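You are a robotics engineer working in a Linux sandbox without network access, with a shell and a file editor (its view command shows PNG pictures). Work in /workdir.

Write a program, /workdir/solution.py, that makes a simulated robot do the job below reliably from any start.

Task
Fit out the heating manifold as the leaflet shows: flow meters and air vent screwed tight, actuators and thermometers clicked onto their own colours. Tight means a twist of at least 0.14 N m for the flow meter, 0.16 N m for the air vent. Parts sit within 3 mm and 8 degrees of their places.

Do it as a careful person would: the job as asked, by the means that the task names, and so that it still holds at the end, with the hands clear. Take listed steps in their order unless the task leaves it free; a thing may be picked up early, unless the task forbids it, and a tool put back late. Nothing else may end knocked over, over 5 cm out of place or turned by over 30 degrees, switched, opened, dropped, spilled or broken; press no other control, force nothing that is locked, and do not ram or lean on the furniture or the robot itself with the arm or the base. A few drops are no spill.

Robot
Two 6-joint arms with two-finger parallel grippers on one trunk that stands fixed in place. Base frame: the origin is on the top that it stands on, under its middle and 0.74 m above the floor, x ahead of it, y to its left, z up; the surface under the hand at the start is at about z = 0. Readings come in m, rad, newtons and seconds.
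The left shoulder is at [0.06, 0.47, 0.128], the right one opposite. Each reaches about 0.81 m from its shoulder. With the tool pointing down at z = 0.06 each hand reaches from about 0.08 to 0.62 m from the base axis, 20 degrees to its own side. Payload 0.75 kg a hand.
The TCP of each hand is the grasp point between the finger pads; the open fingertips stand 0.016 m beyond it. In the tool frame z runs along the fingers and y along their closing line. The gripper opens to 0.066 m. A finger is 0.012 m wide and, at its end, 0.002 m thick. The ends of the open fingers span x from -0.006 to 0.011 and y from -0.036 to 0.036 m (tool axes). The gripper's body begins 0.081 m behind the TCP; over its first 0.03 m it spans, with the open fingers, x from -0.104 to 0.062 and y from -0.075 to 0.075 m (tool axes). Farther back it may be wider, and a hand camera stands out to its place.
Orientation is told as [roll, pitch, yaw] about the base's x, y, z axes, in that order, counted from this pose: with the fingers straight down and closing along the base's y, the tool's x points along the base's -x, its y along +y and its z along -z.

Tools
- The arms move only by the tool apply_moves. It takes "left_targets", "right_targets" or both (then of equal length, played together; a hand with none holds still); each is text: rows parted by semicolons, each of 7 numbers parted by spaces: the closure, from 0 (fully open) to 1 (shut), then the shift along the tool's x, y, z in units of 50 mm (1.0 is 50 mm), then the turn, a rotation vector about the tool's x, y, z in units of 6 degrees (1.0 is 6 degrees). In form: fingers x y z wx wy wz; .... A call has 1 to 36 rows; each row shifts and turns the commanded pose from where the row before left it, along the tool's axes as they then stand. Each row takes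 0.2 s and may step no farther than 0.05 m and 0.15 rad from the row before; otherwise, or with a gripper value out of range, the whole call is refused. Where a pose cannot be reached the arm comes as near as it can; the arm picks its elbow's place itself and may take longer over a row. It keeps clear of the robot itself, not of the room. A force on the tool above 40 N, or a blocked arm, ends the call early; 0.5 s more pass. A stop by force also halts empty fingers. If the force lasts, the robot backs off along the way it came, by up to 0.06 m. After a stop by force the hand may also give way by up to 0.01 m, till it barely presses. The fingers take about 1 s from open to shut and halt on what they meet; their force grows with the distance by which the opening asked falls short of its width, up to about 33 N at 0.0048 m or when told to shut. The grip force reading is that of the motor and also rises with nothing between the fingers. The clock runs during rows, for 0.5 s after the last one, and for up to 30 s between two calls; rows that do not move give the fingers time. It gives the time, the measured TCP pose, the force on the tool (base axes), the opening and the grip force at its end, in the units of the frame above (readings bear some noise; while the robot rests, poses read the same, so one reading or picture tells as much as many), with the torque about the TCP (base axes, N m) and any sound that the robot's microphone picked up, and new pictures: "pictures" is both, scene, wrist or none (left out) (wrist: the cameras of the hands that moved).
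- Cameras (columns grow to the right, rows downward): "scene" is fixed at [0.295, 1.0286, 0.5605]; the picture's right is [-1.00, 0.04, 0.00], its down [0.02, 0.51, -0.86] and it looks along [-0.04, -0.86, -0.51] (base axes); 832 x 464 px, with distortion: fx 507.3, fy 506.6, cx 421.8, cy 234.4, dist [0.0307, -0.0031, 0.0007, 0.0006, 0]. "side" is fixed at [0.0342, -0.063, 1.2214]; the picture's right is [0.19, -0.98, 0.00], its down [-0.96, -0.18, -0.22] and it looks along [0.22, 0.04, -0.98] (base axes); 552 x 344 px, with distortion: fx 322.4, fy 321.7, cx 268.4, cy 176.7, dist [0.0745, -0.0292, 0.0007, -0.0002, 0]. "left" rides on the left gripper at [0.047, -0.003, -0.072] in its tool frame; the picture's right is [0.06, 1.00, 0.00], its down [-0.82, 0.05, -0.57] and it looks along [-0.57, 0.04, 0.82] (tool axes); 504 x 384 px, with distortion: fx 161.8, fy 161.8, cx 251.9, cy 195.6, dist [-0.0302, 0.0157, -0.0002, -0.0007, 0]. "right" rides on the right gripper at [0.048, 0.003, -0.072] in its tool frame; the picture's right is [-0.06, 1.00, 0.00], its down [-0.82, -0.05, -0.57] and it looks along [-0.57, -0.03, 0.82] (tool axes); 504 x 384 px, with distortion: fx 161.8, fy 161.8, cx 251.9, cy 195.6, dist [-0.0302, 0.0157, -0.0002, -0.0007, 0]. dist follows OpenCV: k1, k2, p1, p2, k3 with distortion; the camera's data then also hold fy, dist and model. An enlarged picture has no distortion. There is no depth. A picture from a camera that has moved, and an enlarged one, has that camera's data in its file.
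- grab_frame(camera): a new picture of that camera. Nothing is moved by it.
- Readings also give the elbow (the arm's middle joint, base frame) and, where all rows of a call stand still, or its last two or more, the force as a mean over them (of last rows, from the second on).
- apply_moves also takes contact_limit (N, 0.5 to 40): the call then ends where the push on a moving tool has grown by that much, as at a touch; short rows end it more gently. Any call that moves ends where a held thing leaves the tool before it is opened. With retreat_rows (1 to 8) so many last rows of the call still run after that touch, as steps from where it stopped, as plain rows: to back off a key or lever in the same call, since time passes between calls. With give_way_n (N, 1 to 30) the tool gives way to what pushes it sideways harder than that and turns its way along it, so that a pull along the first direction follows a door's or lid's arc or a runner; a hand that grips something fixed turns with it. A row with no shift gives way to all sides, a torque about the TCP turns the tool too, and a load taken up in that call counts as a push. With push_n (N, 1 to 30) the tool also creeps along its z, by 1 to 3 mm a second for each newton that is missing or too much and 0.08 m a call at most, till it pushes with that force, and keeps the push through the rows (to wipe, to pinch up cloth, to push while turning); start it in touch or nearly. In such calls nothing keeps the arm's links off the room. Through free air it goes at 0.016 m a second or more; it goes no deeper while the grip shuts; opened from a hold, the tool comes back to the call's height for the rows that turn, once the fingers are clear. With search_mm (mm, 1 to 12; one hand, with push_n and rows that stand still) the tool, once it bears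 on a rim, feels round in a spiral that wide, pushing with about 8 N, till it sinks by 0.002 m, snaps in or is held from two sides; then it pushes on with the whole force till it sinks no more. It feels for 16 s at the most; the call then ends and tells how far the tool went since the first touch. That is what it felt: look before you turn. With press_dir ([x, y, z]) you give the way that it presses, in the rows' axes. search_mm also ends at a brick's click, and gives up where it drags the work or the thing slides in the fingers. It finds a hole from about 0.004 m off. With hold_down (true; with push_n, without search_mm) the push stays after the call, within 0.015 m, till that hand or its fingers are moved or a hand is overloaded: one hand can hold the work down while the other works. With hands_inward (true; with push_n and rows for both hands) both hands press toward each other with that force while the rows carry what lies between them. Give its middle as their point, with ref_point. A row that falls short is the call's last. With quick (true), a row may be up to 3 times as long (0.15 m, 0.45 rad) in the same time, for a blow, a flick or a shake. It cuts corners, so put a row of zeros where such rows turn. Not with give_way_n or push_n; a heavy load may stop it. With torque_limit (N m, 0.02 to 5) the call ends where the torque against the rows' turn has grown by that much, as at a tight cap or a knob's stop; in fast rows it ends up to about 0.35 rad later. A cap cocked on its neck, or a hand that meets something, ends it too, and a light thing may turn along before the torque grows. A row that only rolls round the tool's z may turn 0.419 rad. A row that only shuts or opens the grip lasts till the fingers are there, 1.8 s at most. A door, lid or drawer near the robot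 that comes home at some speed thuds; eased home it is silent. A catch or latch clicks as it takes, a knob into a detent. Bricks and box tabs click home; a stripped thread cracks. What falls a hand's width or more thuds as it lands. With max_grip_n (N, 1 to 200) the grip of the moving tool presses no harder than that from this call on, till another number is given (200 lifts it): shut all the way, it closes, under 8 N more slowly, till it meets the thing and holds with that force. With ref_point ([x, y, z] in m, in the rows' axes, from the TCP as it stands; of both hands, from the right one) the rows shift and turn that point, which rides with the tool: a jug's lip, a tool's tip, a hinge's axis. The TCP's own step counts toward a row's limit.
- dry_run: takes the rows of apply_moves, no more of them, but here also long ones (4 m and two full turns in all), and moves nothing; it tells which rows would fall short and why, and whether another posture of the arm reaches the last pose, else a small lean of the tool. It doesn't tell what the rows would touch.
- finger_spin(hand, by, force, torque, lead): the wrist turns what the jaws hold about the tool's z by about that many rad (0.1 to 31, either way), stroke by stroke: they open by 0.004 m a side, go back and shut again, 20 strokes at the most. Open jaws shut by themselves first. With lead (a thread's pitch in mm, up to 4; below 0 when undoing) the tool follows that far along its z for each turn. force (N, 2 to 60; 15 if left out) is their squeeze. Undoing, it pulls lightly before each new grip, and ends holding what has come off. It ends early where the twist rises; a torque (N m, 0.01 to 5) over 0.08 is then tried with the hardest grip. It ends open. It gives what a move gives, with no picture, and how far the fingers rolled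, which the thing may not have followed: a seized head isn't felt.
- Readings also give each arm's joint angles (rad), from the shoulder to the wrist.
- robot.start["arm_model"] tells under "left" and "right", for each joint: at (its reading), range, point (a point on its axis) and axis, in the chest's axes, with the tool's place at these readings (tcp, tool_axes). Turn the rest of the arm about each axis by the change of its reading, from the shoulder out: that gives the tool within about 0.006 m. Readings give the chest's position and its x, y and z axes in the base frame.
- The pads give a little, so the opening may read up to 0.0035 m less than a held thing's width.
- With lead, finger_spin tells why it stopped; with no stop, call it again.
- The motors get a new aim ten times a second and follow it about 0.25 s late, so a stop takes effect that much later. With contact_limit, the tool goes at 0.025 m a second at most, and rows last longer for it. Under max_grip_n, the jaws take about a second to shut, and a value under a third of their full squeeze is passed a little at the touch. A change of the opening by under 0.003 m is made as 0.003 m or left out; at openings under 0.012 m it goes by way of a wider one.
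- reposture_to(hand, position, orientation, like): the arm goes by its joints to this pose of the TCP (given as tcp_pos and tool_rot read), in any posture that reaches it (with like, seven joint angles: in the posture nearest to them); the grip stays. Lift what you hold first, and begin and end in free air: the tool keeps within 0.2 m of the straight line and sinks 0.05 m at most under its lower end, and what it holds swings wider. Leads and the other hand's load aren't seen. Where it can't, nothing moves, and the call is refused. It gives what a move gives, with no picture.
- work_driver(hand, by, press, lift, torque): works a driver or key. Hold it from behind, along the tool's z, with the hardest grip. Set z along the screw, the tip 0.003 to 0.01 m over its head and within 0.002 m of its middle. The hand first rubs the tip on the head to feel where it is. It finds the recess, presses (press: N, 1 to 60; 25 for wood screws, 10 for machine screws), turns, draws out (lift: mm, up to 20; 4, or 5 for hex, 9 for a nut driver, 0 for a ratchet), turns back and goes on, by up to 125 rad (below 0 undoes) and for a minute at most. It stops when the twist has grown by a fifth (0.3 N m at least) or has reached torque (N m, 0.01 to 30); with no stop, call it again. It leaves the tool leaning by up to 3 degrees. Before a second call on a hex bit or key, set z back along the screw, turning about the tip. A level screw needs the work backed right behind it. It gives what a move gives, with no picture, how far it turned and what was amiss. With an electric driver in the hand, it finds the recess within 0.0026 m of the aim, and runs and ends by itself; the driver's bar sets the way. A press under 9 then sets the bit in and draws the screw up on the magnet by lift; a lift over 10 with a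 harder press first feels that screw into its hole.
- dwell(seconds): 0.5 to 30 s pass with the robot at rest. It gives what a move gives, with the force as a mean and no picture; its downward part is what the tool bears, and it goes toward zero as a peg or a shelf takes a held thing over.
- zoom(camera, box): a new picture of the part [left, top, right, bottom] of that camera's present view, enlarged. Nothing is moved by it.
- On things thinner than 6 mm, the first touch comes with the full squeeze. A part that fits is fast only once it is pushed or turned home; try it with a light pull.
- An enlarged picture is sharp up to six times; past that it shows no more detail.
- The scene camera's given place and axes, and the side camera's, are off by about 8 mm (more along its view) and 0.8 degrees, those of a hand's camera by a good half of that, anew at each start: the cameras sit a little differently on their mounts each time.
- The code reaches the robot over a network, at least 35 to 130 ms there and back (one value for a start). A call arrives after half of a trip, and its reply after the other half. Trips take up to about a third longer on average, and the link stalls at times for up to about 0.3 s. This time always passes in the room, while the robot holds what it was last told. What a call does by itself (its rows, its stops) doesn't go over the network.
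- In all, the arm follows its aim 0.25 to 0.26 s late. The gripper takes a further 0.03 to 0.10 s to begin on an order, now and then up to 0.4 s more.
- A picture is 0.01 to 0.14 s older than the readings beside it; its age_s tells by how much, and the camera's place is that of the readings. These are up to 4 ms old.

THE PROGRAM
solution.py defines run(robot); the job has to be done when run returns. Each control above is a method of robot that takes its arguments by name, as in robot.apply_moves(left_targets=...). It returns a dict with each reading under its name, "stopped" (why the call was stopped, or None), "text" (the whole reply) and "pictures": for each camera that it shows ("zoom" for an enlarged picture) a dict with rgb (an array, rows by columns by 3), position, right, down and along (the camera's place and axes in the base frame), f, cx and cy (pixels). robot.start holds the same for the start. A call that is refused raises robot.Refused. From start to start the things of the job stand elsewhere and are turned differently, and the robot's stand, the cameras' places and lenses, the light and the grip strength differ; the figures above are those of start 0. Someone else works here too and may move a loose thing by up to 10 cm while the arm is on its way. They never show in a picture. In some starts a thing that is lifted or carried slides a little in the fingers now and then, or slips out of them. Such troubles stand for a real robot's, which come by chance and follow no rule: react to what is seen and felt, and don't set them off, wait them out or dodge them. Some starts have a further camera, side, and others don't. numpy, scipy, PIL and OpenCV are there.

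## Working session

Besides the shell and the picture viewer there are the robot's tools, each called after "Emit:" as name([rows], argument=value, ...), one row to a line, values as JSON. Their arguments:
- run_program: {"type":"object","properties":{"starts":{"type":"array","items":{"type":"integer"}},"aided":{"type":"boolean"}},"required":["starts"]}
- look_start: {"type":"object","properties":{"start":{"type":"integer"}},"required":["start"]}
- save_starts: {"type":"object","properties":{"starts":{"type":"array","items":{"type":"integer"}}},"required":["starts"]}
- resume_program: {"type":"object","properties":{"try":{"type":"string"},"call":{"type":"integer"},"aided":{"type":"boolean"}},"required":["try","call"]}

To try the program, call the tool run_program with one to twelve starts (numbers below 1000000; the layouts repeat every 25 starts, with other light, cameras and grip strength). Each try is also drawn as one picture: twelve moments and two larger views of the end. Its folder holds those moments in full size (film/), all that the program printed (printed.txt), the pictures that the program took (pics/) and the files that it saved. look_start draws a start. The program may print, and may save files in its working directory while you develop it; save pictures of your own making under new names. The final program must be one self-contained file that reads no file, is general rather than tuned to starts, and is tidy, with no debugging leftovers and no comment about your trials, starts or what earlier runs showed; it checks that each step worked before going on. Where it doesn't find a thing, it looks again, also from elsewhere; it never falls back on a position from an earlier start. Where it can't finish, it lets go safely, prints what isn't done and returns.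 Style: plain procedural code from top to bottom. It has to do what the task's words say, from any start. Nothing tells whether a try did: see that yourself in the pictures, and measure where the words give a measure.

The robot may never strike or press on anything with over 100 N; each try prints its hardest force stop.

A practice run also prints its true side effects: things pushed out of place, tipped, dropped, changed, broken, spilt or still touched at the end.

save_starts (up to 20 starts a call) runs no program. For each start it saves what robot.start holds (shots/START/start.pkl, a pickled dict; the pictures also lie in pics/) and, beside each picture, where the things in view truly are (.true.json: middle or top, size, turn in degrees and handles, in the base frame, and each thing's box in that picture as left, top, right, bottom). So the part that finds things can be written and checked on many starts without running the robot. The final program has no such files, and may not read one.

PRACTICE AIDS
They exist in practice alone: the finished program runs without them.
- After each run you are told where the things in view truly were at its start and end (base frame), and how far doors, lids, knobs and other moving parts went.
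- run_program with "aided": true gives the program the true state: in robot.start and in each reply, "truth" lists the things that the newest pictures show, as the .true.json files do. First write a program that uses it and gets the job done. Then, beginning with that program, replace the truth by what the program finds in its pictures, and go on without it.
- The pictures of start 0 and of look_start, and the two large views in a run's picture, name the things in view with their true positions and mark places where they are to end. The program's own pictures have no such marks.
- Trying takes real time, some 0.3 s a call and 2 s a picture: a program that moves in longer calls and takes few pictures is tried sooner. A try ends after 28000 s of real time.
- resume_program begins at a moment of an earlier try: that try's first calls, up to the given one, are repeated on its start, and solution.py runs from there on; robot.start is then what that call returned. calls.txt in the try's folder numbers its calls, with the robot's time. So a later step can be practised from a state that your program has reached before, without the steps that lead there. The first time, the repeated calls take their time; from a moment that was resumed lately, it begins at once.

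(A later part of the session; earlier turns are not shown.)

```bash
cd /workdir && ls -la . src dev | head -90 && wc -l src/*.py && cat src/a_head.py src/b_geom.py
```

```text
.:
total 124
drwxr-xr-x  8 agent agent  4096 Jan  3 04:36 .
drwxr-xr-x 22 root  root   4096 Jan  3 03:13 ..
drwxr-xr-x  2 agent agent  4096 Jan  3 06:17 dev
drwxr-xr-x  2 agent agent  4096 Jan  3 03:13 pics
-rwxr-xr-x  1 agent agent    64 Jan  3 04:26 py
drwxr-xr-x 33 agent agent  4096 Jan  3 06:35 runs
-rwxr-xr-x  1 agent agent   246 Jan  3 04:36 rx
drwxr-xr-x 15 agent agent  4096 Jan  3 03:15 shots
-rw-r--r--  1 agent agent 78882 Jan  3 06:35 solution.py
drwxr-xr-x  2 agent agent  4096 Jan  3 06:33 src
drwxr-xr-x  3 agent agent  4096 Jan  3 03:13 start0

dev:
total 608
drwxr-xr-x 2 agent agent   4096 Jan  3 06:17 .
drwxr-xr-x 8 agent agent   4096 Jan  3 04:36 ..
-rw-r--r-- 1 agent agent   4638 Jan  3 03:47 ba.py
-rw-r--r-- 1 agent agent 152736 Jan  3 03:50 ba0.pkl
-rw-r--r-- 1 agent agent 181956 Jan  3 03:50 ba4.pkl
-rw-r--r-- 1 agent agent 129807 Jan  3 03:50 ba9.pkl
-rw-r--r-- 1 agent agent   4422 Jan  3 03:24 base0.py
-rw-r--r-- 1 agent agent    429 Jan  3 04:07 build.py
-rw-r--r-- 1 agent agent   1545 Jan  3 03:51 cal0.py
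-rw-r--r-- 1 agent agent   5023 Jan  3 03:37 d0.py
-rw-r--r-- 1 agent agent   4116 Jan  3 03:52 man0.py
-rw-r--r-- 1 agent agent   1423 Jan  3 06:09 mont.py
-rw-r--r-- 1 agent agent   5595 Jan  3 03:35 refine.py
-rw-r--r-- 1 agent agent   2661 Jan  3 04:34 rp.py
-rw-r--r-- 1 agent agent   1524 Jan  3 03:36 shapes0.py
-rw-r--r-- 1 agent agent   4406 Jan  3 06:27 spy.py
-rw-r--r-- 1 agent agent   3056 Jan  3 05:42 t_aim.py
-rw-r--r-- 1 agent agent   7301 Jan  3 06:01 t_ba.py
-rw-r--r-- 1 agent agent    995 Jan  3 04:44 t_find.py
-rw-r--r-- 1 agent agent    830 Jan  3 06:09 t_fine.py
-rw-r--r-- 1 agent agent    397 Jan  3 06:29 t_fine2.py
-rw-r--r-- 1 agent agent    359 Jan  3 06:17 t_k.py
-rw-r--r-- 1 agent agent   1914 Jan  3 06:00 t_orbit.py
-rw-r--r-- 1 agent agent    946 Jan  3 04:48 t_plan.py
-rw-r--r-- 1 agent agent   1271 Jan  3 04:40 t_tones.py
-rw-r--r-- 1 agent agent   8499 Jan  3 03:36 v0.py
-rw-r--r-- 1 agent agent   1563 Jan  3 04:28 x1.py
-rw-r--r-- 1 agent agent    895 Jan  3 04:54 x2.py
-rw-r--r-- 1 agent agent   1173 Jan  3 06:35 x3.py
-rw-r--r-- 1 agent agent   1241 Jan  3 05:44 x4.py
-rw-r--r-- 1 agent agent   2051 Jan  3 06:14 x5.py

src:
total 92
drwxr-xr-x 2 agent agent  4096 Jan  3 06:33 .
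drwxr-xr-x 8 agent agent  4096 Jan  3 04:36 ..
-rw-r--r-- 1 agent agent  7723 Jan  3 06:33 a_head.py
-rw-r--r-- 1 agent agent 11289 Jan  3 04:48 b_geom.py
-rw-r--r-- 1 agent agent  6792 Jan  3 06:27 c_move.py
-rw-r--r-- 1 agent agent 13576 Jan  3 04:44 d_see.py
-rw-r--r-- 1 agent agent  6960 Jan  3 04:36 e_calib.py
-rw-r--r-- 1 agent agent 11679 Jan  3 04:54 f_find.py
-rw-r--r-- 1 agent agent  6766 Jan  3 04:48 g_plan.py
-rw-r--r-- 1 agent agent  4573 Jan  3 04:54 h_handle.py
-rw-r--r-- 1 agent agent  3944 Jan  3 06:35 i_mount.py
  109 src/a_head.py
  275 src/b_geom.py
  151 src/c_move.py
  244 src/d_see.py
  120 src/e_calib.py
  190 src/f_find.py
  117 src/g_plan.py
   88 src/h_handle.py
   72 src/i_mount.py
 1366 total
"""Fits out the heating manifold as its leaflet shows.

Each arm first calibrates itself on the manifold's ports with its hand camera. The loose parts are found by their
colours and measured by fitting their outlines. Every part is then picked, measured in the fingers, set on its
place, screwed tight or clicked home, and checked. Lengths are in metres unless a table says millimetres.
"""
import cv2
import numpy as np
from scipy.ndimage import grey_dilation
from scipy.optimize import least_squares
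from scipy.spatial.transform import Rotation

# ---------------------------------------------------------------- the robot

SHOULDERS = {"left": np.array([.06, .47, .128]), "right": np.array([.06, -.47, .128])}
UPPER_ARM, UPPER_BEND, FOREARM, HAND_LENGTH = .30585, .19595, .3, .1997
JOINT_LOW = np.array([-2.3, -1.7, .15, -2.4, .25, -2.95])
JOINT_HIGH = np.array([2.3, 1.2, 2.95, 2.4, 2.14, 2.95])
JOINT_PLAY = np.array([2, 9, 3.5, 2, 2, 1]) / 1000
JOINT_STIFFNESS = np.array([75, 350, 270, 55, 100, 40])
LEFT_SIGNS = np.array([-1, 1, 1, -1, 1, -1])
PARKED = np.array([0, -.5, 1.65, 0, 1.9, 0])
FULL_GAP = .066
# Expected errors: joint readings (6), camera place and turn on the hand (3 + 3), arm base place and turn (3 + 3).
ERROR_SPREAD = np.array([30, 15, 15, 60, 40, 70, 5, 5, 7, 8, 8, 8, 2, 2, 2, 7, 7, 1]) / 1000
# Cross-sections of a finger in tool axes, mm: z, x from, x to, inner and outer y counted from the opening.
FINGER = np.array([[15.5, -2.5, 8, 0, 1.5], [0, -9.5, 10.5, 1.5, 9], [-35, -25.5, 18, 5, 24], [-52, -33, 27, 7, 26.5],
                   [-72, -26, 21, 8, 26]]) / 1000
# Balls round the gripper's body and its two camera stalks in tool axes, mm: x, y, z, radius.
HAND_BALLS = np.array([[x, y, -95, 22] for x in (-14, 8) for y in (-56, -28, 0, 28, 56)]
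                      + [[50, 0, -83, 16], [30, 0, -100, 17], [-50, 0, -115, 20], [0, 0, -140, 42], [0, 0, -190, 42]]
                      + [[-85, y, z, 21] for y in (-12, 12) for z in (-102, -120)]) / 1000

# ---------------------------------------------------------------- the things

ACTUATOR_COLOURS = ("blue", "green", "yellow", "orange")
PORT_LEVEL = .092


def actuator_profile(colour):
    return [(15.8, 0, "white"), (19.55, 0, "white"), (19.55, 36.9, colour), (19.55, 45, "white"), (19.55, 47.8, "white"),
            (15.4, 51.9, "white"), (11.6, 51.9, colour), (11.6, 54.7, colour), (0, 54.7, ""), (0, 30, "grey"), (15.8, 30, "grey")]


def thermometer_profile(colour):
    return [(0, 0, "steel"), (3.3, 0, "steel"), (4.25, 1.45, "steel"), (4.25, 14.1, colour), (17.5, 14.1, colour),
            (18.35, 14.95, colour), (18.35, 27.1, colour), (16.7, 28.3, colour), (15.5, 28.3, "white"), (0, 28.3, "")]


def boss_profile(inner, outer, colour):
    return [(inner, -16, ""), (outer, -16, colour), (outer, 0, colour), (inner, 0, "brass")]


# Every thing is a solid of revolution, mm: radius, height, and the look of the face that starts at this corner.
PROFILES = {
    "flow meter": [(0, 0, "brass"), (5.7, 0, "brass"), (6.95, 1.85, "brass"), (6.95, 9.05, "black"), (7.25, 9.25, "black"),
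                   (7.25, 10.9, "black"), (6.9, 11.1, "brass"), (6.9, 13, "brass"), (11.5, 13, "brass"),
                   (12.7, 14.2, "brass"), (12.7, 25.9, "brass"), (11.5, 27.05, "brass"), (7, 27.05, "glass"),
                   (7, 66, "glass"), (4.9, 69.2, "glass"), (0, 69.2, "")],
    "collar": [(8, 0, "red"), (13.3, 0, "red"), (14.1, .8, "red"), (14.1, 12.35, "red"), (13.3, 13.15, "red"),
               (8, 13.15, "red"), (7.6, 12.75, "red"), (7.6, .4, "red")],
    "air vent": [(0, 0, "brass"), (3.7, 0, "brass"), (4.9, 1.85, "brass"), (4.9, 13, "brass"), (8.95, 13, "brass"),
                 (8.95, 17, "brass"), (14.95, 21.05, "brass"), (14.95, 54, "brass"), (16, 54, "brass"), (16, 59.65, "brass"),
                 (4.8, 59.65, "black"), (4.8, 67.4, "black"), (4.1, 68.1, "black"), (0, 68.1, "")],
    "valve insert": [(0, 0, "brass"), (5.85, 0, "brass"), (7, 1.8, "brass"), (7, 3.85, "black"), (7.25, 4.05, "black"),
                     (7.25, 5.75, "black"), (7, 5.95, "brass"), (7, 8.85, "black"), (7.25, 9.05, "black"),
                     (7.25, 10.7, "black"), (7, 10.9, "brass"), (7, 13.35, "steel"), (9.3, 13.35, "steel"),
                     (9.3, 25.3, "grey"), (8.55, 26.05, "grey"), (1.85, 26.05, "steel"), (1.85, 31.7, "steel"), (0, 31.7, "")],
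    **{f"{colour} actuator": actuator_profile(colour) for colour in ACTUATOR_COLOURS},
    **{f"{colour} thermometer": thermometer_profile(colour) for colour in ("red", "blue")},
    "meter port": boss_profile(7.3, 13, "brass"),
    "vent port": boss_profile(5.3, 11, "brass"),
    **{f"{colour} port": boss_profile(4.9, 11, colour) for colour in ("red", "blue")},
    "seat": [(7.3, -16, ""), (17, -16, "ring"), (17, -13.3, "ring"), (14, -13.3, "brass"), (14, 0, "brass"), (7.3, 0, "brass")],
}
# Thin dark lines round a part, mm: radius, height.
LINES = {"flow meter": [(6.9, height) for height in (43.4, 49.4, 55.4, 61.4)],
         **{f"{colour} actuator": [(19.6, 32.7)] for colour in ACTUATOR_COLOURS}}
# The tops of the ports from the manifold's middle, mm.
PORTS = ([("meter port", 55, y) for y in (82.5, 27.5, -27.5, -82.5)] + [("seat", -55, y) for y in (82.5, 27.5, -27.5, -82.5)]
         + [("vent port", 55, -140.5), ("red port", 55, 137.5), ("blue port", -55, 137.5)])
# The two wooden trays beside the manifold, from its middle, mm: centre x, y, half sizes x, y.
TRAYS = [(3, 332, 60, 109), (-39, -337.5, 21, 109)]
# How the axis of a loose part may lean from upright, degrees.
RESTS = {"meter": (98, 70), "collar": (0, 90), "vent": (88,), "insert": (0, 78), "actuator": (90, 0, 180), "thermometer": (0, 25, 45, 180)}
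# Where the fingers may hold a part, mm: width, height, and how good that is.
HOLDS = {"meter": [(25, 20.6, 0), (14, 40, -.2), (14, 50, -.4)], "collar": [(28, 7, 0), (28, 9.5, -.2)],
         "vent": [(30, 32, 0), (30, 42, 0)], "insert": [(19, 20, 0), (19, 23, -.2)],
         "actuator": [(39, 22, 0), (39, 34, 0)], "thermometer": [(36.6, 21, 0), (36.6, 24, -.2)]}
# For each kind of part: how far its foot lies above the port's top when it is home, and how far it travels on the way in.
MOUNTS = {"meter": dict(level=-.013, travel=.013), "collar": dict(level=.014, travel=.0422), "vent": dict(level=-.013, travel=.013),
          "insert": dict(level=-.0133, travel=.0133), "actuator": dict(level=-.0133, travel=.032), "thermometer": dict(level=-.014, travel=.014)}
KIT = (["flow meter"] * 4 + ["collar"] * 4 + ["air vent"] + ["valve insert"] * 4
       + [f"{colour} actuator" for colour in ACTUATOR_COLOURS] + ["red thermometer", "blue thermometer"])
# Colours relative to the table's wood: log red/green, log green/blue, log green, and the spread of each.
TONES = {
    "wood": [(0, 0, 0, .03, .04, .1), (.07, .08, -.27, .04, .05, .15), (.14, .15, -.7, .06, .08, .3), (-.05, -.08, .16, .03, .04, .08)],
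    "brass": [(.15, .58, -.46, .12, .2, .35), (-.04, .25, .1, .08, .17, .22)],
    "white": [(-.16, -.28, .3, .045, .06, .17), (-.1, -.2, 0, .05, .06, .22)],
    "grey": [(-.14, -.26, .05, .045, .06, .3), (-.09, -.18, -.4, .05, .06, .35)],
    "glass": [(-.1, -.17, -.1, .055, .07, .22), (0, -.11, -.41, .1, .08, .22)],
    "black": [(.25, .3, -1.45, .15, .22, .4), (0, 0, -1.3, .1, .17, .45)],
    "red": [(1, 0, -1.6, .27, .2, .5), (.72, -.16, -.8, .22, .11, .3), (.4, -.2, -.4, .15, .08, .25)],
    "blue": [(-.55, -.72, -.56, .14, .1, .35), (-.28, -.5, -.4, .12, .1, .4)],
    "green": [(-.67, .2, -.28, .17, .13, .35), (-.4, 0, -.15, .14, .11, .3)],
    "yellow": [(.02, .66, -.15, .07, .22, .25), (-.08, .4, .2, .05, .22, .15)],
    "orange": [(.4, .46, -.48, .09, .16, .25), (.22, .2, -.13, .09, .2, .2)],
}

# ---------------------------------------------------------------- geometry

UP = np.array([0., 0, 1])
TOOL_DOWN = np.diag([-1., 1, -1])


class Trouble(Exception):
    """A step did not work out."""


def norm(v):
    return np.linalg.norm(v, axis=-1)


def unit(v):
    return v / np.maximum(norm(v), 1e-12)[..., None]


def turn(vector):
    """Rotation matrices of rotation vectors."""
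    vector = np.asarray(vector, float)
    return Rotation.from_rotvec(vector.reshape(-1, 3)).as_matrix().reshape(vector.shape[:-1] + (3, 3))


def turn_of(R):
    """Rotation vectors of rotation matrices."""
    return Rotation.from_matrix(R.reshape(-1, 3, 3)).as_rotvec().reshape(R.shape[:-1])


def about(axis, angle):
    """Rotation matrices about the x, y or z axis (0, 1, 2)."""
    i, j = (axis + 1) % 3, (axis + 2) % 3
    R = np.zeros(np.shape(angle) + (3, 3))
    R[..., axis, axis] = 1
    R[..., i, i] = R[..., j, j] = np.cos(angle)
    R[..., j, i] = np.sin(angle)
    R[..., i, j] = -R[..., j, i]
    return R


def back(R):
    return np.swapaxes(R, -1, -2)


def apply(R, v):
    return (R @ np.asarray(v)[..., None])[..., 0]


def frame_of(axis):
    """Axes whose z is the given one and whose y is level."""
    heading = np.arctan2(axis[1], axis[0])
    y = np.array([-np.sin(heading), np.cos(heading), 0])
    return np.column_stack([np.cross(y, axis), y, axis])


def angle_between(a, b):
    return np.arccos(np.clip((unit(a) * unit(b)).sum(-1), -1, 1))


def grid(*values):
    """All combinations of the values, one flat array for each."""
    return [a.ravel() for a in np.meshgrid(*values, indexing="ij")]


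def make_shape(name):
    """What seeing and planning need to know of a profile."""
    corners = np.array([corner[:2] for corner in PROFILES[name]], float) / 1000
    looks = [corner[2] for corner in PROFILES[name]]
    steps = np.roll(corners, -1, 0) - corners
    normals = unit(np.column_stack([steps[:, 1], -steps[:, 0]]))
    low, high = corners[:, 1].min(), corners[:, 1].max()
    opaque = np.zeros((int((high - low) * 4000) + 9, 100), np.uint8)
    cv2.fillPoly(opaque, [np.round((corners - [0, low]) * 4000 + [0, 4]).astype(np.int32)], 1)
    opaque = cv2.erode(opaque, np.ones((5, 5), np.uint8))
    if "glass" in looks:
        opaque[int((corners[looks.index("glass"), 1] - low) * 4000) + 4:] = 0
    skin = []
    for corner, step, normal, look in zip(corners, steps, normals, looks):
        rings = round(norm(step) / .0025 + .3) if look else 0
        for r, z in corner + np.outer((np.arange(rings) + .5) / max(rings, 1), step):
            count = max(4, round(2 * np.pi * r / .0025))
            for a in (np.arange(count) + z * 618 % 1) * 2 * np.pi / count:
                skin.append(([r * np.cos(a), r * np.sin(a), z], [normal[0] * np.cos(a), normal[0] * np.sin(a), normal[1]],
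                             2 * np.pi * r / count * norm(step) / rings, look))
    hull = corners[cv2.convexHull(np.float32(corners * 1000), returnPoints=False)[:, 0]]
    drums = []
    for (r, z), (dr, dz) in zip(corners, steps):
        radius = max(r, r + dr)
        if dz > 0 and drums and abs(drums[-1][0] - radius) < .0025:
            drums[-1] = (max(drums[-1][0], radius), drums[-1][1], z + dz)
        elif dz > 0:
            drums.append((radius, z, z + dz))
    return dict(corners=corners, looks=looks, steps=steps, normals=normals, low=low, high=high, radius=corners[:, 0].max(),
                opaque=opaque > 0, lines=np.reshape(LINES.get(name, []), (-1, 2)) / 1000, drums=drums,
                skin=[np.array(column) for column in zip(*skin)],
                hull=np.array([[r * np.cos(a), r * np.sin(a), z] for r, z in hull for a in np.arange(12) * np.pi / 6]))


SHAPES = {name: make_shape(name) for name in PROFILES}


def solid(name, foot, axis=UP):
    """A thing of this name whose profile starts at foot and runs along axis."""
    return dict(name=name, foot=np.array(foot, float), axis=np.array(axis, float))


def middle(thing):
    shape = SHAPES[thing["name"]]
    return thing["foot"] + thing["axis"] * (shape["low"] + shape["high"]) / 2


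def moved(thing, p, R):
    """The thing as it lies in the outer axes, where its own axes lie at p, R."""
    return dict(thing, foot=p + R @ thing["foot"], axis=R @ thing["axis"])


def seen_from(thing, p, R):
    """The thing as it lies in the axes p, R."""
    return moved(thing, -R.T @ p, R.T)


def kind_of(thing):
    return thing["name"].split()[-1]


def resting(name, lean, heading, spot):
    """The part on the table with its middle over the spot."""
    shape, axis = SHAPES[name], about(2, heading) @ about(1, lean) @ UP
    return solid(name, [*(spot[:2] - axis[:2] * shape["high"] / 2), (shape["corners"] @ [np.sin(lean), -np.cos(lean)]).max()], axis)


def hull_of(thing):
    return thing["foot"] + SHAPES[thing["name"]]["hull"] @ frame_of(thing["axis"]).T


def ports_at(p, R):
    return [moved(solid(name, [x / 1000, y / 1000, 0]), p, R) for name, x, y in PORTS]


# ---------------------------------------------------------------- the arm's model

def forward(q):
    """Elbow, wrist and TCP from the shoulder, and the tool's axes, at these joint angles."""
    waist = about(2, q[..., 0])
    forearm = waist @ about(1, q[..., 1] + q[..., 2])
    R = forearm @ about(2, q[..., 3]) @ about(1, q[..., 4]) @ about(2, q[..., 5])
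    elbow = (waist @ about(1, q[..., 1] + UPPER_BEND))[..., 2] * UPPER_ARM
    wrist = elbow + forearm[..., 2] * FOREARM
    return elbow, wrist, wrist + R[..., 2] * HAND_LENGTH, R


def inverse(p, R):
    """The joint angles for a TCP given from the shoulder; NaN where it is out of reach."""
    wrist = p - R[..., 2] * HAND_LENGTH
    waist = np.arctan2(wrist[..., 1], wrist[..., 0])
    cosine = (norm(wrist) ** 2 - UPPER_ARM ** 2 - FOREARM ** 2) / (2 * UPPER_ARM * FOREARM)
    bend = np.arccos(np.where(abs(cosine) < 1, cosine, np.nan))
    upper = np.arctan2(norm(wrist[..., :2]), wrist[..., 2]) - np.arctan2(FOREARM * np.sin(bend), UPPER_ARM + FOREARM * np.cos(bend))
    M = back(about(2, waist) @ about(1, upper + bend)) @ R
    return np.stack([waist, upper - UPPER_BEND, bend + UPPER_BEND, np.arctan2(M[..., 1, 2], M[..., 0, 2]),
                     np.arccos(np.clip(M[..., 2, 2], -1, 1)), np.arctan2(M[..., 2, 1], -M[..., 2, 0])], -1)


def tool_pose(arm, q=None, errors=None):
    """Where the tool truly is when the joints read q."""
    errors = arm["errors"] if errors is None else errors
    p, R = forward((arm["q"] if q is None else q) + errors[:6])[2:]
    base = turn(errors[15:])
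    return SHOULDERS[arm["side"]] + errors[12:15] + p @ base.T, base @ R


def camera_pose(arm, q=None, errors=None):
    errors = arm["errors"] if errors is None else errors
    p, R = tool_pose(arm, q, errors)
    return p + apply(R, arm["mount"][0] + errors[6:9]), R @ turn(errors[9:12]) @ arm["mount"][1]


def joints_for(arm, p, R):
    """The joint readings at which the tool truly is at p, R."""
    errors = arm["errors"]
    base = turn(errors[15:])
    return inverse((p - SHOULDERS[arm["side"]] - errors[12:15]) @ base, base.T @ R) - errors[:6]


def joint_margin(q):
    """How far the joints are from their limits; below zero where they are out of range."""
    margins = np.minimum(q - JOINT_LOW, JOINT_HIGH - q)
    return np.nan_to_num(np.minimum(margins.min(-1), q[..., 2] - UPPER_BEND - .25), nan=-1)


# ---------------------------------------------------------------- keeping clear

def box(centre, half, R=np.eye(3)):
    return dict(centre=np.array(centre, float), half=np.array(half, float), R=R)


def drum(foot, axis, radius, low, high):
    return dict(centre=foot + axis * (low + high) / 2, half=np.array([radius, (high - low) / 2]), R=frame_of(axis))


def drums_of(things):
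    return [drum(thing["foot"], thing["axis"], *size) for thing in things for size in SHAPES[thing["name"]]["drums"]]


def distance_to(body, points):
    local = abs((points - body["centre"]) @ body["R"])
    if len(body["half"]) == 2:
        local = np.stack([np.hypot(local[..., 0], local[..., 1]), local[..., 2]], -1)
    local -= body["half"]
    return norm(np.maximum(local, 0)) + np.minimum(local.max(-1), 0)


def finger_points(gap, heights):
    """Points round both fingers at these heights along the tool: finger, point, xyz."""
    points = []
    for z in heights:
        x0, x1, y0, y1 = (np.interp(-z, -FINGER[:, 0], FINGER[:, k]) for k in range(1, 5))
        points += [[x, gap / 2 + y, z] for x in np.linspace(x0, x1, 3 if z > -.01 else 4) for y in (y0, y1)]
    return np.array([points, np.multiply(points, [1, -1, 1])])


def hand_balls(gap, held=None):
    """Balls (x, y, z, radius) in tool axes that stand for the hand and what it holds."""
    points = finger_points(gap, [.0155, .008, 0, -.011, -.023, -.036, -.052]).reshape(-1, 3)
    if held:
        points = np.vstack([points, hull_of(held)[::2]])
    return np.vstack([np.column_stack([points, np.zeros(len(points))]), HAND_BALLS])


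def clearance(arm, q, balls, bodies, enough=.03):
    """For each row of joint readings, how far arm and hand stay from the table and the bodies."""
    p, R = tool_pose(arm, q)
    elbow, wrist = (SHOULDERS[arm["side"]] + point for point in forward(q)[:2])
    forearm = elbow[:, None] + (wrist - elbow)[:, None] * np.linspace(0, .85, 6)[:, None]
    points = np.concatenate([p[:, None] + balls[:, :3] @ back(R), forearm], 1)
    radii = np.append(balls[:, 3], np.full(6, .04))
    least = np.minimum((points[..., 2] - radii).min(1) + .004, enough)
    for body in bodies:
        near = distance_to(body, p - R[..., 2] * .06) < .13 + enough
        near |= distance_to(body, forearm).min(1) < .1
        if near.any():
            least[near] = np.minimum(least[near], (distance_to(body, points[near]) - radii).min(1) + body.get("slack", 0))
    return least


def leaflet_body(foot, heading, half_width):
    """The board that leans back from this foot, with the stand behind it."""
    R = about(2, heading) @ about(1, .58)
    return box(foot + R @ [.1, 0, .155], [.1, half_width, .155], R)


def fixed_bodies(job):
    """The robot's own stand and everything on the table that is no part of the kit."""
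    bodies = [drum(np.zeros(3), UP, .056, 0, .09), drum(np.zeros(3), UP, .035, 0, .2), job["leaflet"]]
    for shoulder in SHOULDERS.values():
        foot = shoulder * [1, 1, 0]
        bodies += [drum(foot, UP, .11, 0, .022), drum(foot, UP, .065, 0, .17), box(foot + [-.13, 0, .03], [.08, .06, .035])]
    if job["manifold"]:
        p, R = job["manifold"]
        for x in (-.055, .055):
            bodies.append(box(p + R @ [x, 0, -.054], [.019, .18, .038], R))
        for y in (-.11, .11):
            bodies.append(box(p + R @ [0, y, -.089], [.095, .01, .004], R))
        for x, y, *half in np.array(TRAYS) / 1000:
            bodies.append(box(p * [1, 1, 0] + R @ [x, y, .0105], [*half, .0105], R))
        bodies += drums_of(ports_at(p, R))
    return bodies


def obstacles(job, but=()):
    """All that the arm has to keep clear of. Until the table is surveyed, anything may lie on it."""
    parts = [part for part in job["parts"] if not any(part is other for other in but)]
    return fixed_bodies(job) + drums_of(parts) + ([] if job["surveyed"] else [box([.3, 0, 0], [.5, .9, .095])])
```

```bash
cd /workdir && cat src/c_move.py
```

```text
# ---------------------------------------------------------------- moving

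def take_readings(arm, reply):
    """Notes the arm's state from a reply. Unless it presses, the motors' aim is within the joints' play."""
    side = arm["side"]
    R = Rotation.from_euler("xyz", reply[side + "_tool_rot"]).as_matrix() @ TOOL_DOWN
    q = inverse(np.array(reply[side + "_tcp_pos"]) - SHOULDERS[side], R)
    read = np.delete(reply[side + "_joint angles"], 2) * (LEFT_SIGNS if side == "left" else 1)
    arm["q"] = q if abs(q - read).max() < .02 else read
    arm["gap"] = reply[side + "_finger_gap"]
    arm["reply"] = reply
    if reply.get("stopped") or arm["aim"] is None:
        arm["aim"] = arm["q"]
    elif not arm["pressing"]:
        arm["aim"] = np.clip(arm["aim"], arm["q"] - JOINT_PLAY, arm["q"] + JOINT_PLAY)
    return reply


def make_arm(robot, side):
    """An arm with its camera as it is told to be mounted."""
    arm = dict(robot=robot, side=side, errors=np.zeros(18), sightings=[], closure=0., held=None, aim=None, pressing=False)
    take_readings(arm, robot.start)
    picture = robot.start["pictures"].get(side) or robot.grab_frame(camera=side)["pictures"][side]
    p, R = tool_pose(arm)
    axes = Rotation.from_matrix(np.column_stack([picture["right"], picture["down"], picture["along"]])).as_matrix()
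    arm["mount"] = R.T @ (picture["position"] - p), R.T @ axes
    arm["lens"] = dict(f=picture["f"], centre=np.array([picture["cx"], picture["cy"]]), size=np.array(picture["rgb"].shape[1::-1]))
    return arm


def send(arm, steps, **options):
    """Plays rows of shift and turn in tool axes, at the present closure."""
    rows = np.column_stack([np.full(len(steps), arm["closure"]), steps / np.repeat([.05, np.radians(6)], 3)])
    for first in range(0, len(rows), 36):
        text = "; ".join(" ".join(f"{value:.5f}" for value in row) for row in rows[first:first + 36])
        reply = arm["robot"].apply_moves(**{arm["side"] + "_targets": text}, **options)
        if reply["stopped"]:
            break
    return take_readings(arm, reply)


def steer(arm, aims, pace=1., rest=2, **options):
    """Takes the motors' aim through these joint readings."""
    steps = []
    for a, b in zip([arm["aim"], *aims], aims):
        for count in range(1, 200):
            p, R = forward(np.linspace(a, b, count + 1))[2:]
            leg = np.hstack([apply(back(R[:-1]), p[1:] - p[:-1]), turn_of(back(R[:-1]) @ R[1:])])
            if norm(leg[:, :3]).max() < .045 * pace and norm(leg[:, 3:]).max() < .14 * pace:
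                break
        steps += list(leg)
    arm["aim"] = aims[-1]
    return send(arm, np.vstack([steps, np.zeros((rest, 6))]), **options)


def follow(arm, path, **options):
    """Moves freely through these joint readings, leading each joint by its play."""
    path = np.array(path, float)
    last = path[-1] - (path[-2] if len(path) > 1 else arm["q"])
    path[-1] += np.clip(last / .0015, -1, 1) * JOINT_PLAY
    arm["pressing"] = False
    return steer(arm, path, **options)


def press(arm, q, point, forces, pace=.1):
    """Aims beyond the joint readings q, so that this point of the tool presses with these forces in turn."""
    p, R = tool_pose(arm, q + np.vstack([np.zeros(6), np.eye(6) * 1e-6]))
    spots = p + R @ point
    levers = (spots[1:] - spots[0]) / 1e-6
    arm["pressing"] = True
    return steer(arm, q + np.reshape(forces, (-1, 3)) @ levers.T / JOINT_STIFFNESS, pace)


def ease(arm):
    """Stops pressing."""
    steer(arm, [arm["q"]], pace=.3, rest=1)
    arm["pressing"] = False


def line_to(arm, p, R, start=None):
    """Joint readings along the straight line of the TCP to p, R."""
    p0, R0 = tool_pose(arm, start)
    spin = turn_of(R @ R0.T)
    shares = np.linspace(0, 1, 2 + int(norm(p - p0) / .012 + norm(spin) / .12))[1:, None]
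    return joints_for(arm, p0 + shares * (p - p0), turn(shares * spin) @ R0)


def slide(arm, p, R, **options):
    """Moves the tool straight to p, R."""
    path = line_to(arm, p, R)
    if joint_margin(path).min() < -.06 or abs(np.diff([arm["q"], *path], axis=0)).max() > .6:
        raise Trouble("a straight move is out of reach")
    return follow(arm, path, **options)


def closure_for(gap):
    return float(np.clip(1 - gap / FULL_GAP, 0, 1))


def set_fingers(arm, gap):
    arm["closure"] = closure_for(gap)
    return send(arm, np.zeros((3, 6)))


def risen(arm, q, height):
    """Joint readings with the TCP raised to this height, the tool leaning outward where it has to."""
    p, R = tool_pose(arm, q)
    outward = unit((p - SHOULDERS[arm["side"]]) * [1, 1, 0])
    lean, inward = grid(np.arange(0, 1.3, .1), [0, .04, .08, .14])
    ways = joints_for(arm, np.append(p[:2], max(p[2], height)) - inward[:, None] * outward, turn(lean[:, None] * np.cross(outward, UP)) @ R)
    cost = lean + inward * 8 + 9 * (joint_margin(ways) < 0) + 9 * (np.nan_to_num(abs(ways - q).max(1), nan=9) > 1.5)
    return ways[cost.argmin()] if cost.min() < 9 else q


def travel(job, arm, goal, rest=2):
    """Takes the arm to these joint readings by a way that keeps clear of everything known."""
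    bodies, balls = obstacles(job), hand_balls(max(arm["gap"], FULL_GAP * (1 - arm["closure"])), arm["held"])
    ends = clearance(arm, np.array([arm["q"], goal]), balls, bodies)
    best = None
    for height, home in [(0, 0), (.13, 0), (.2, 0), (.27, 0), (.33, 0), (.27, .5), (.33, 1)]:
        way = [arm["q"], risen(arm, arm["q"], height), risen(arm, goal, height), goal]
        between = (way[1] + way[2]) / 2
        between[1:5] += home * (PARKED - between)[1:5]
        way.insert(2, between)
        samples = np.vstack([np.linspace(a, b, 2 + int((abs(b - a) * [25, 25, 25, 10, 10, 6]).max())) for a, b in zip(way, way[1:])])
        from_ends = np.array([abs(samples - end).max(1) for end in (way[0], goal)]).T
        wanted = np.minimum((ends - .003 + from_ends * .06).min(1), .025)
        spare = (clearance(arm, samples, balls, bodies) - wanted).min()
        if best is None or spare > best[0]:
            best = spare, way
        if spare >= 0:
            break
    spare, way = best
    if spare < -.015:
        raise Trouble("no clear way")
    path = [b for a, b in zip(way, way[1:]) if abs(b - a).max() > 1e-4] or [goal]
    reply = follow(arm, path, pace=.7 if arm["held"] else 1, rest=rest)
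    if reply["stopped"]:
        raise Trouble(f"the arm was stopped on its way: {reply['stopped']}")
    if abs(arm["q"] - goal).max() > .03:
        follow(arm, [goal], rest=rest)


def take_turn(job, arm):
    """Parks the other arm, so that this one has the table to itself."""
    job["busy"] = arm["side"]
    for other in job["arms"]:
        if other is not arm and abs(other["q"] - PARKED).max() > .1:
            travel(job, other, PARKED, rest=0)
```

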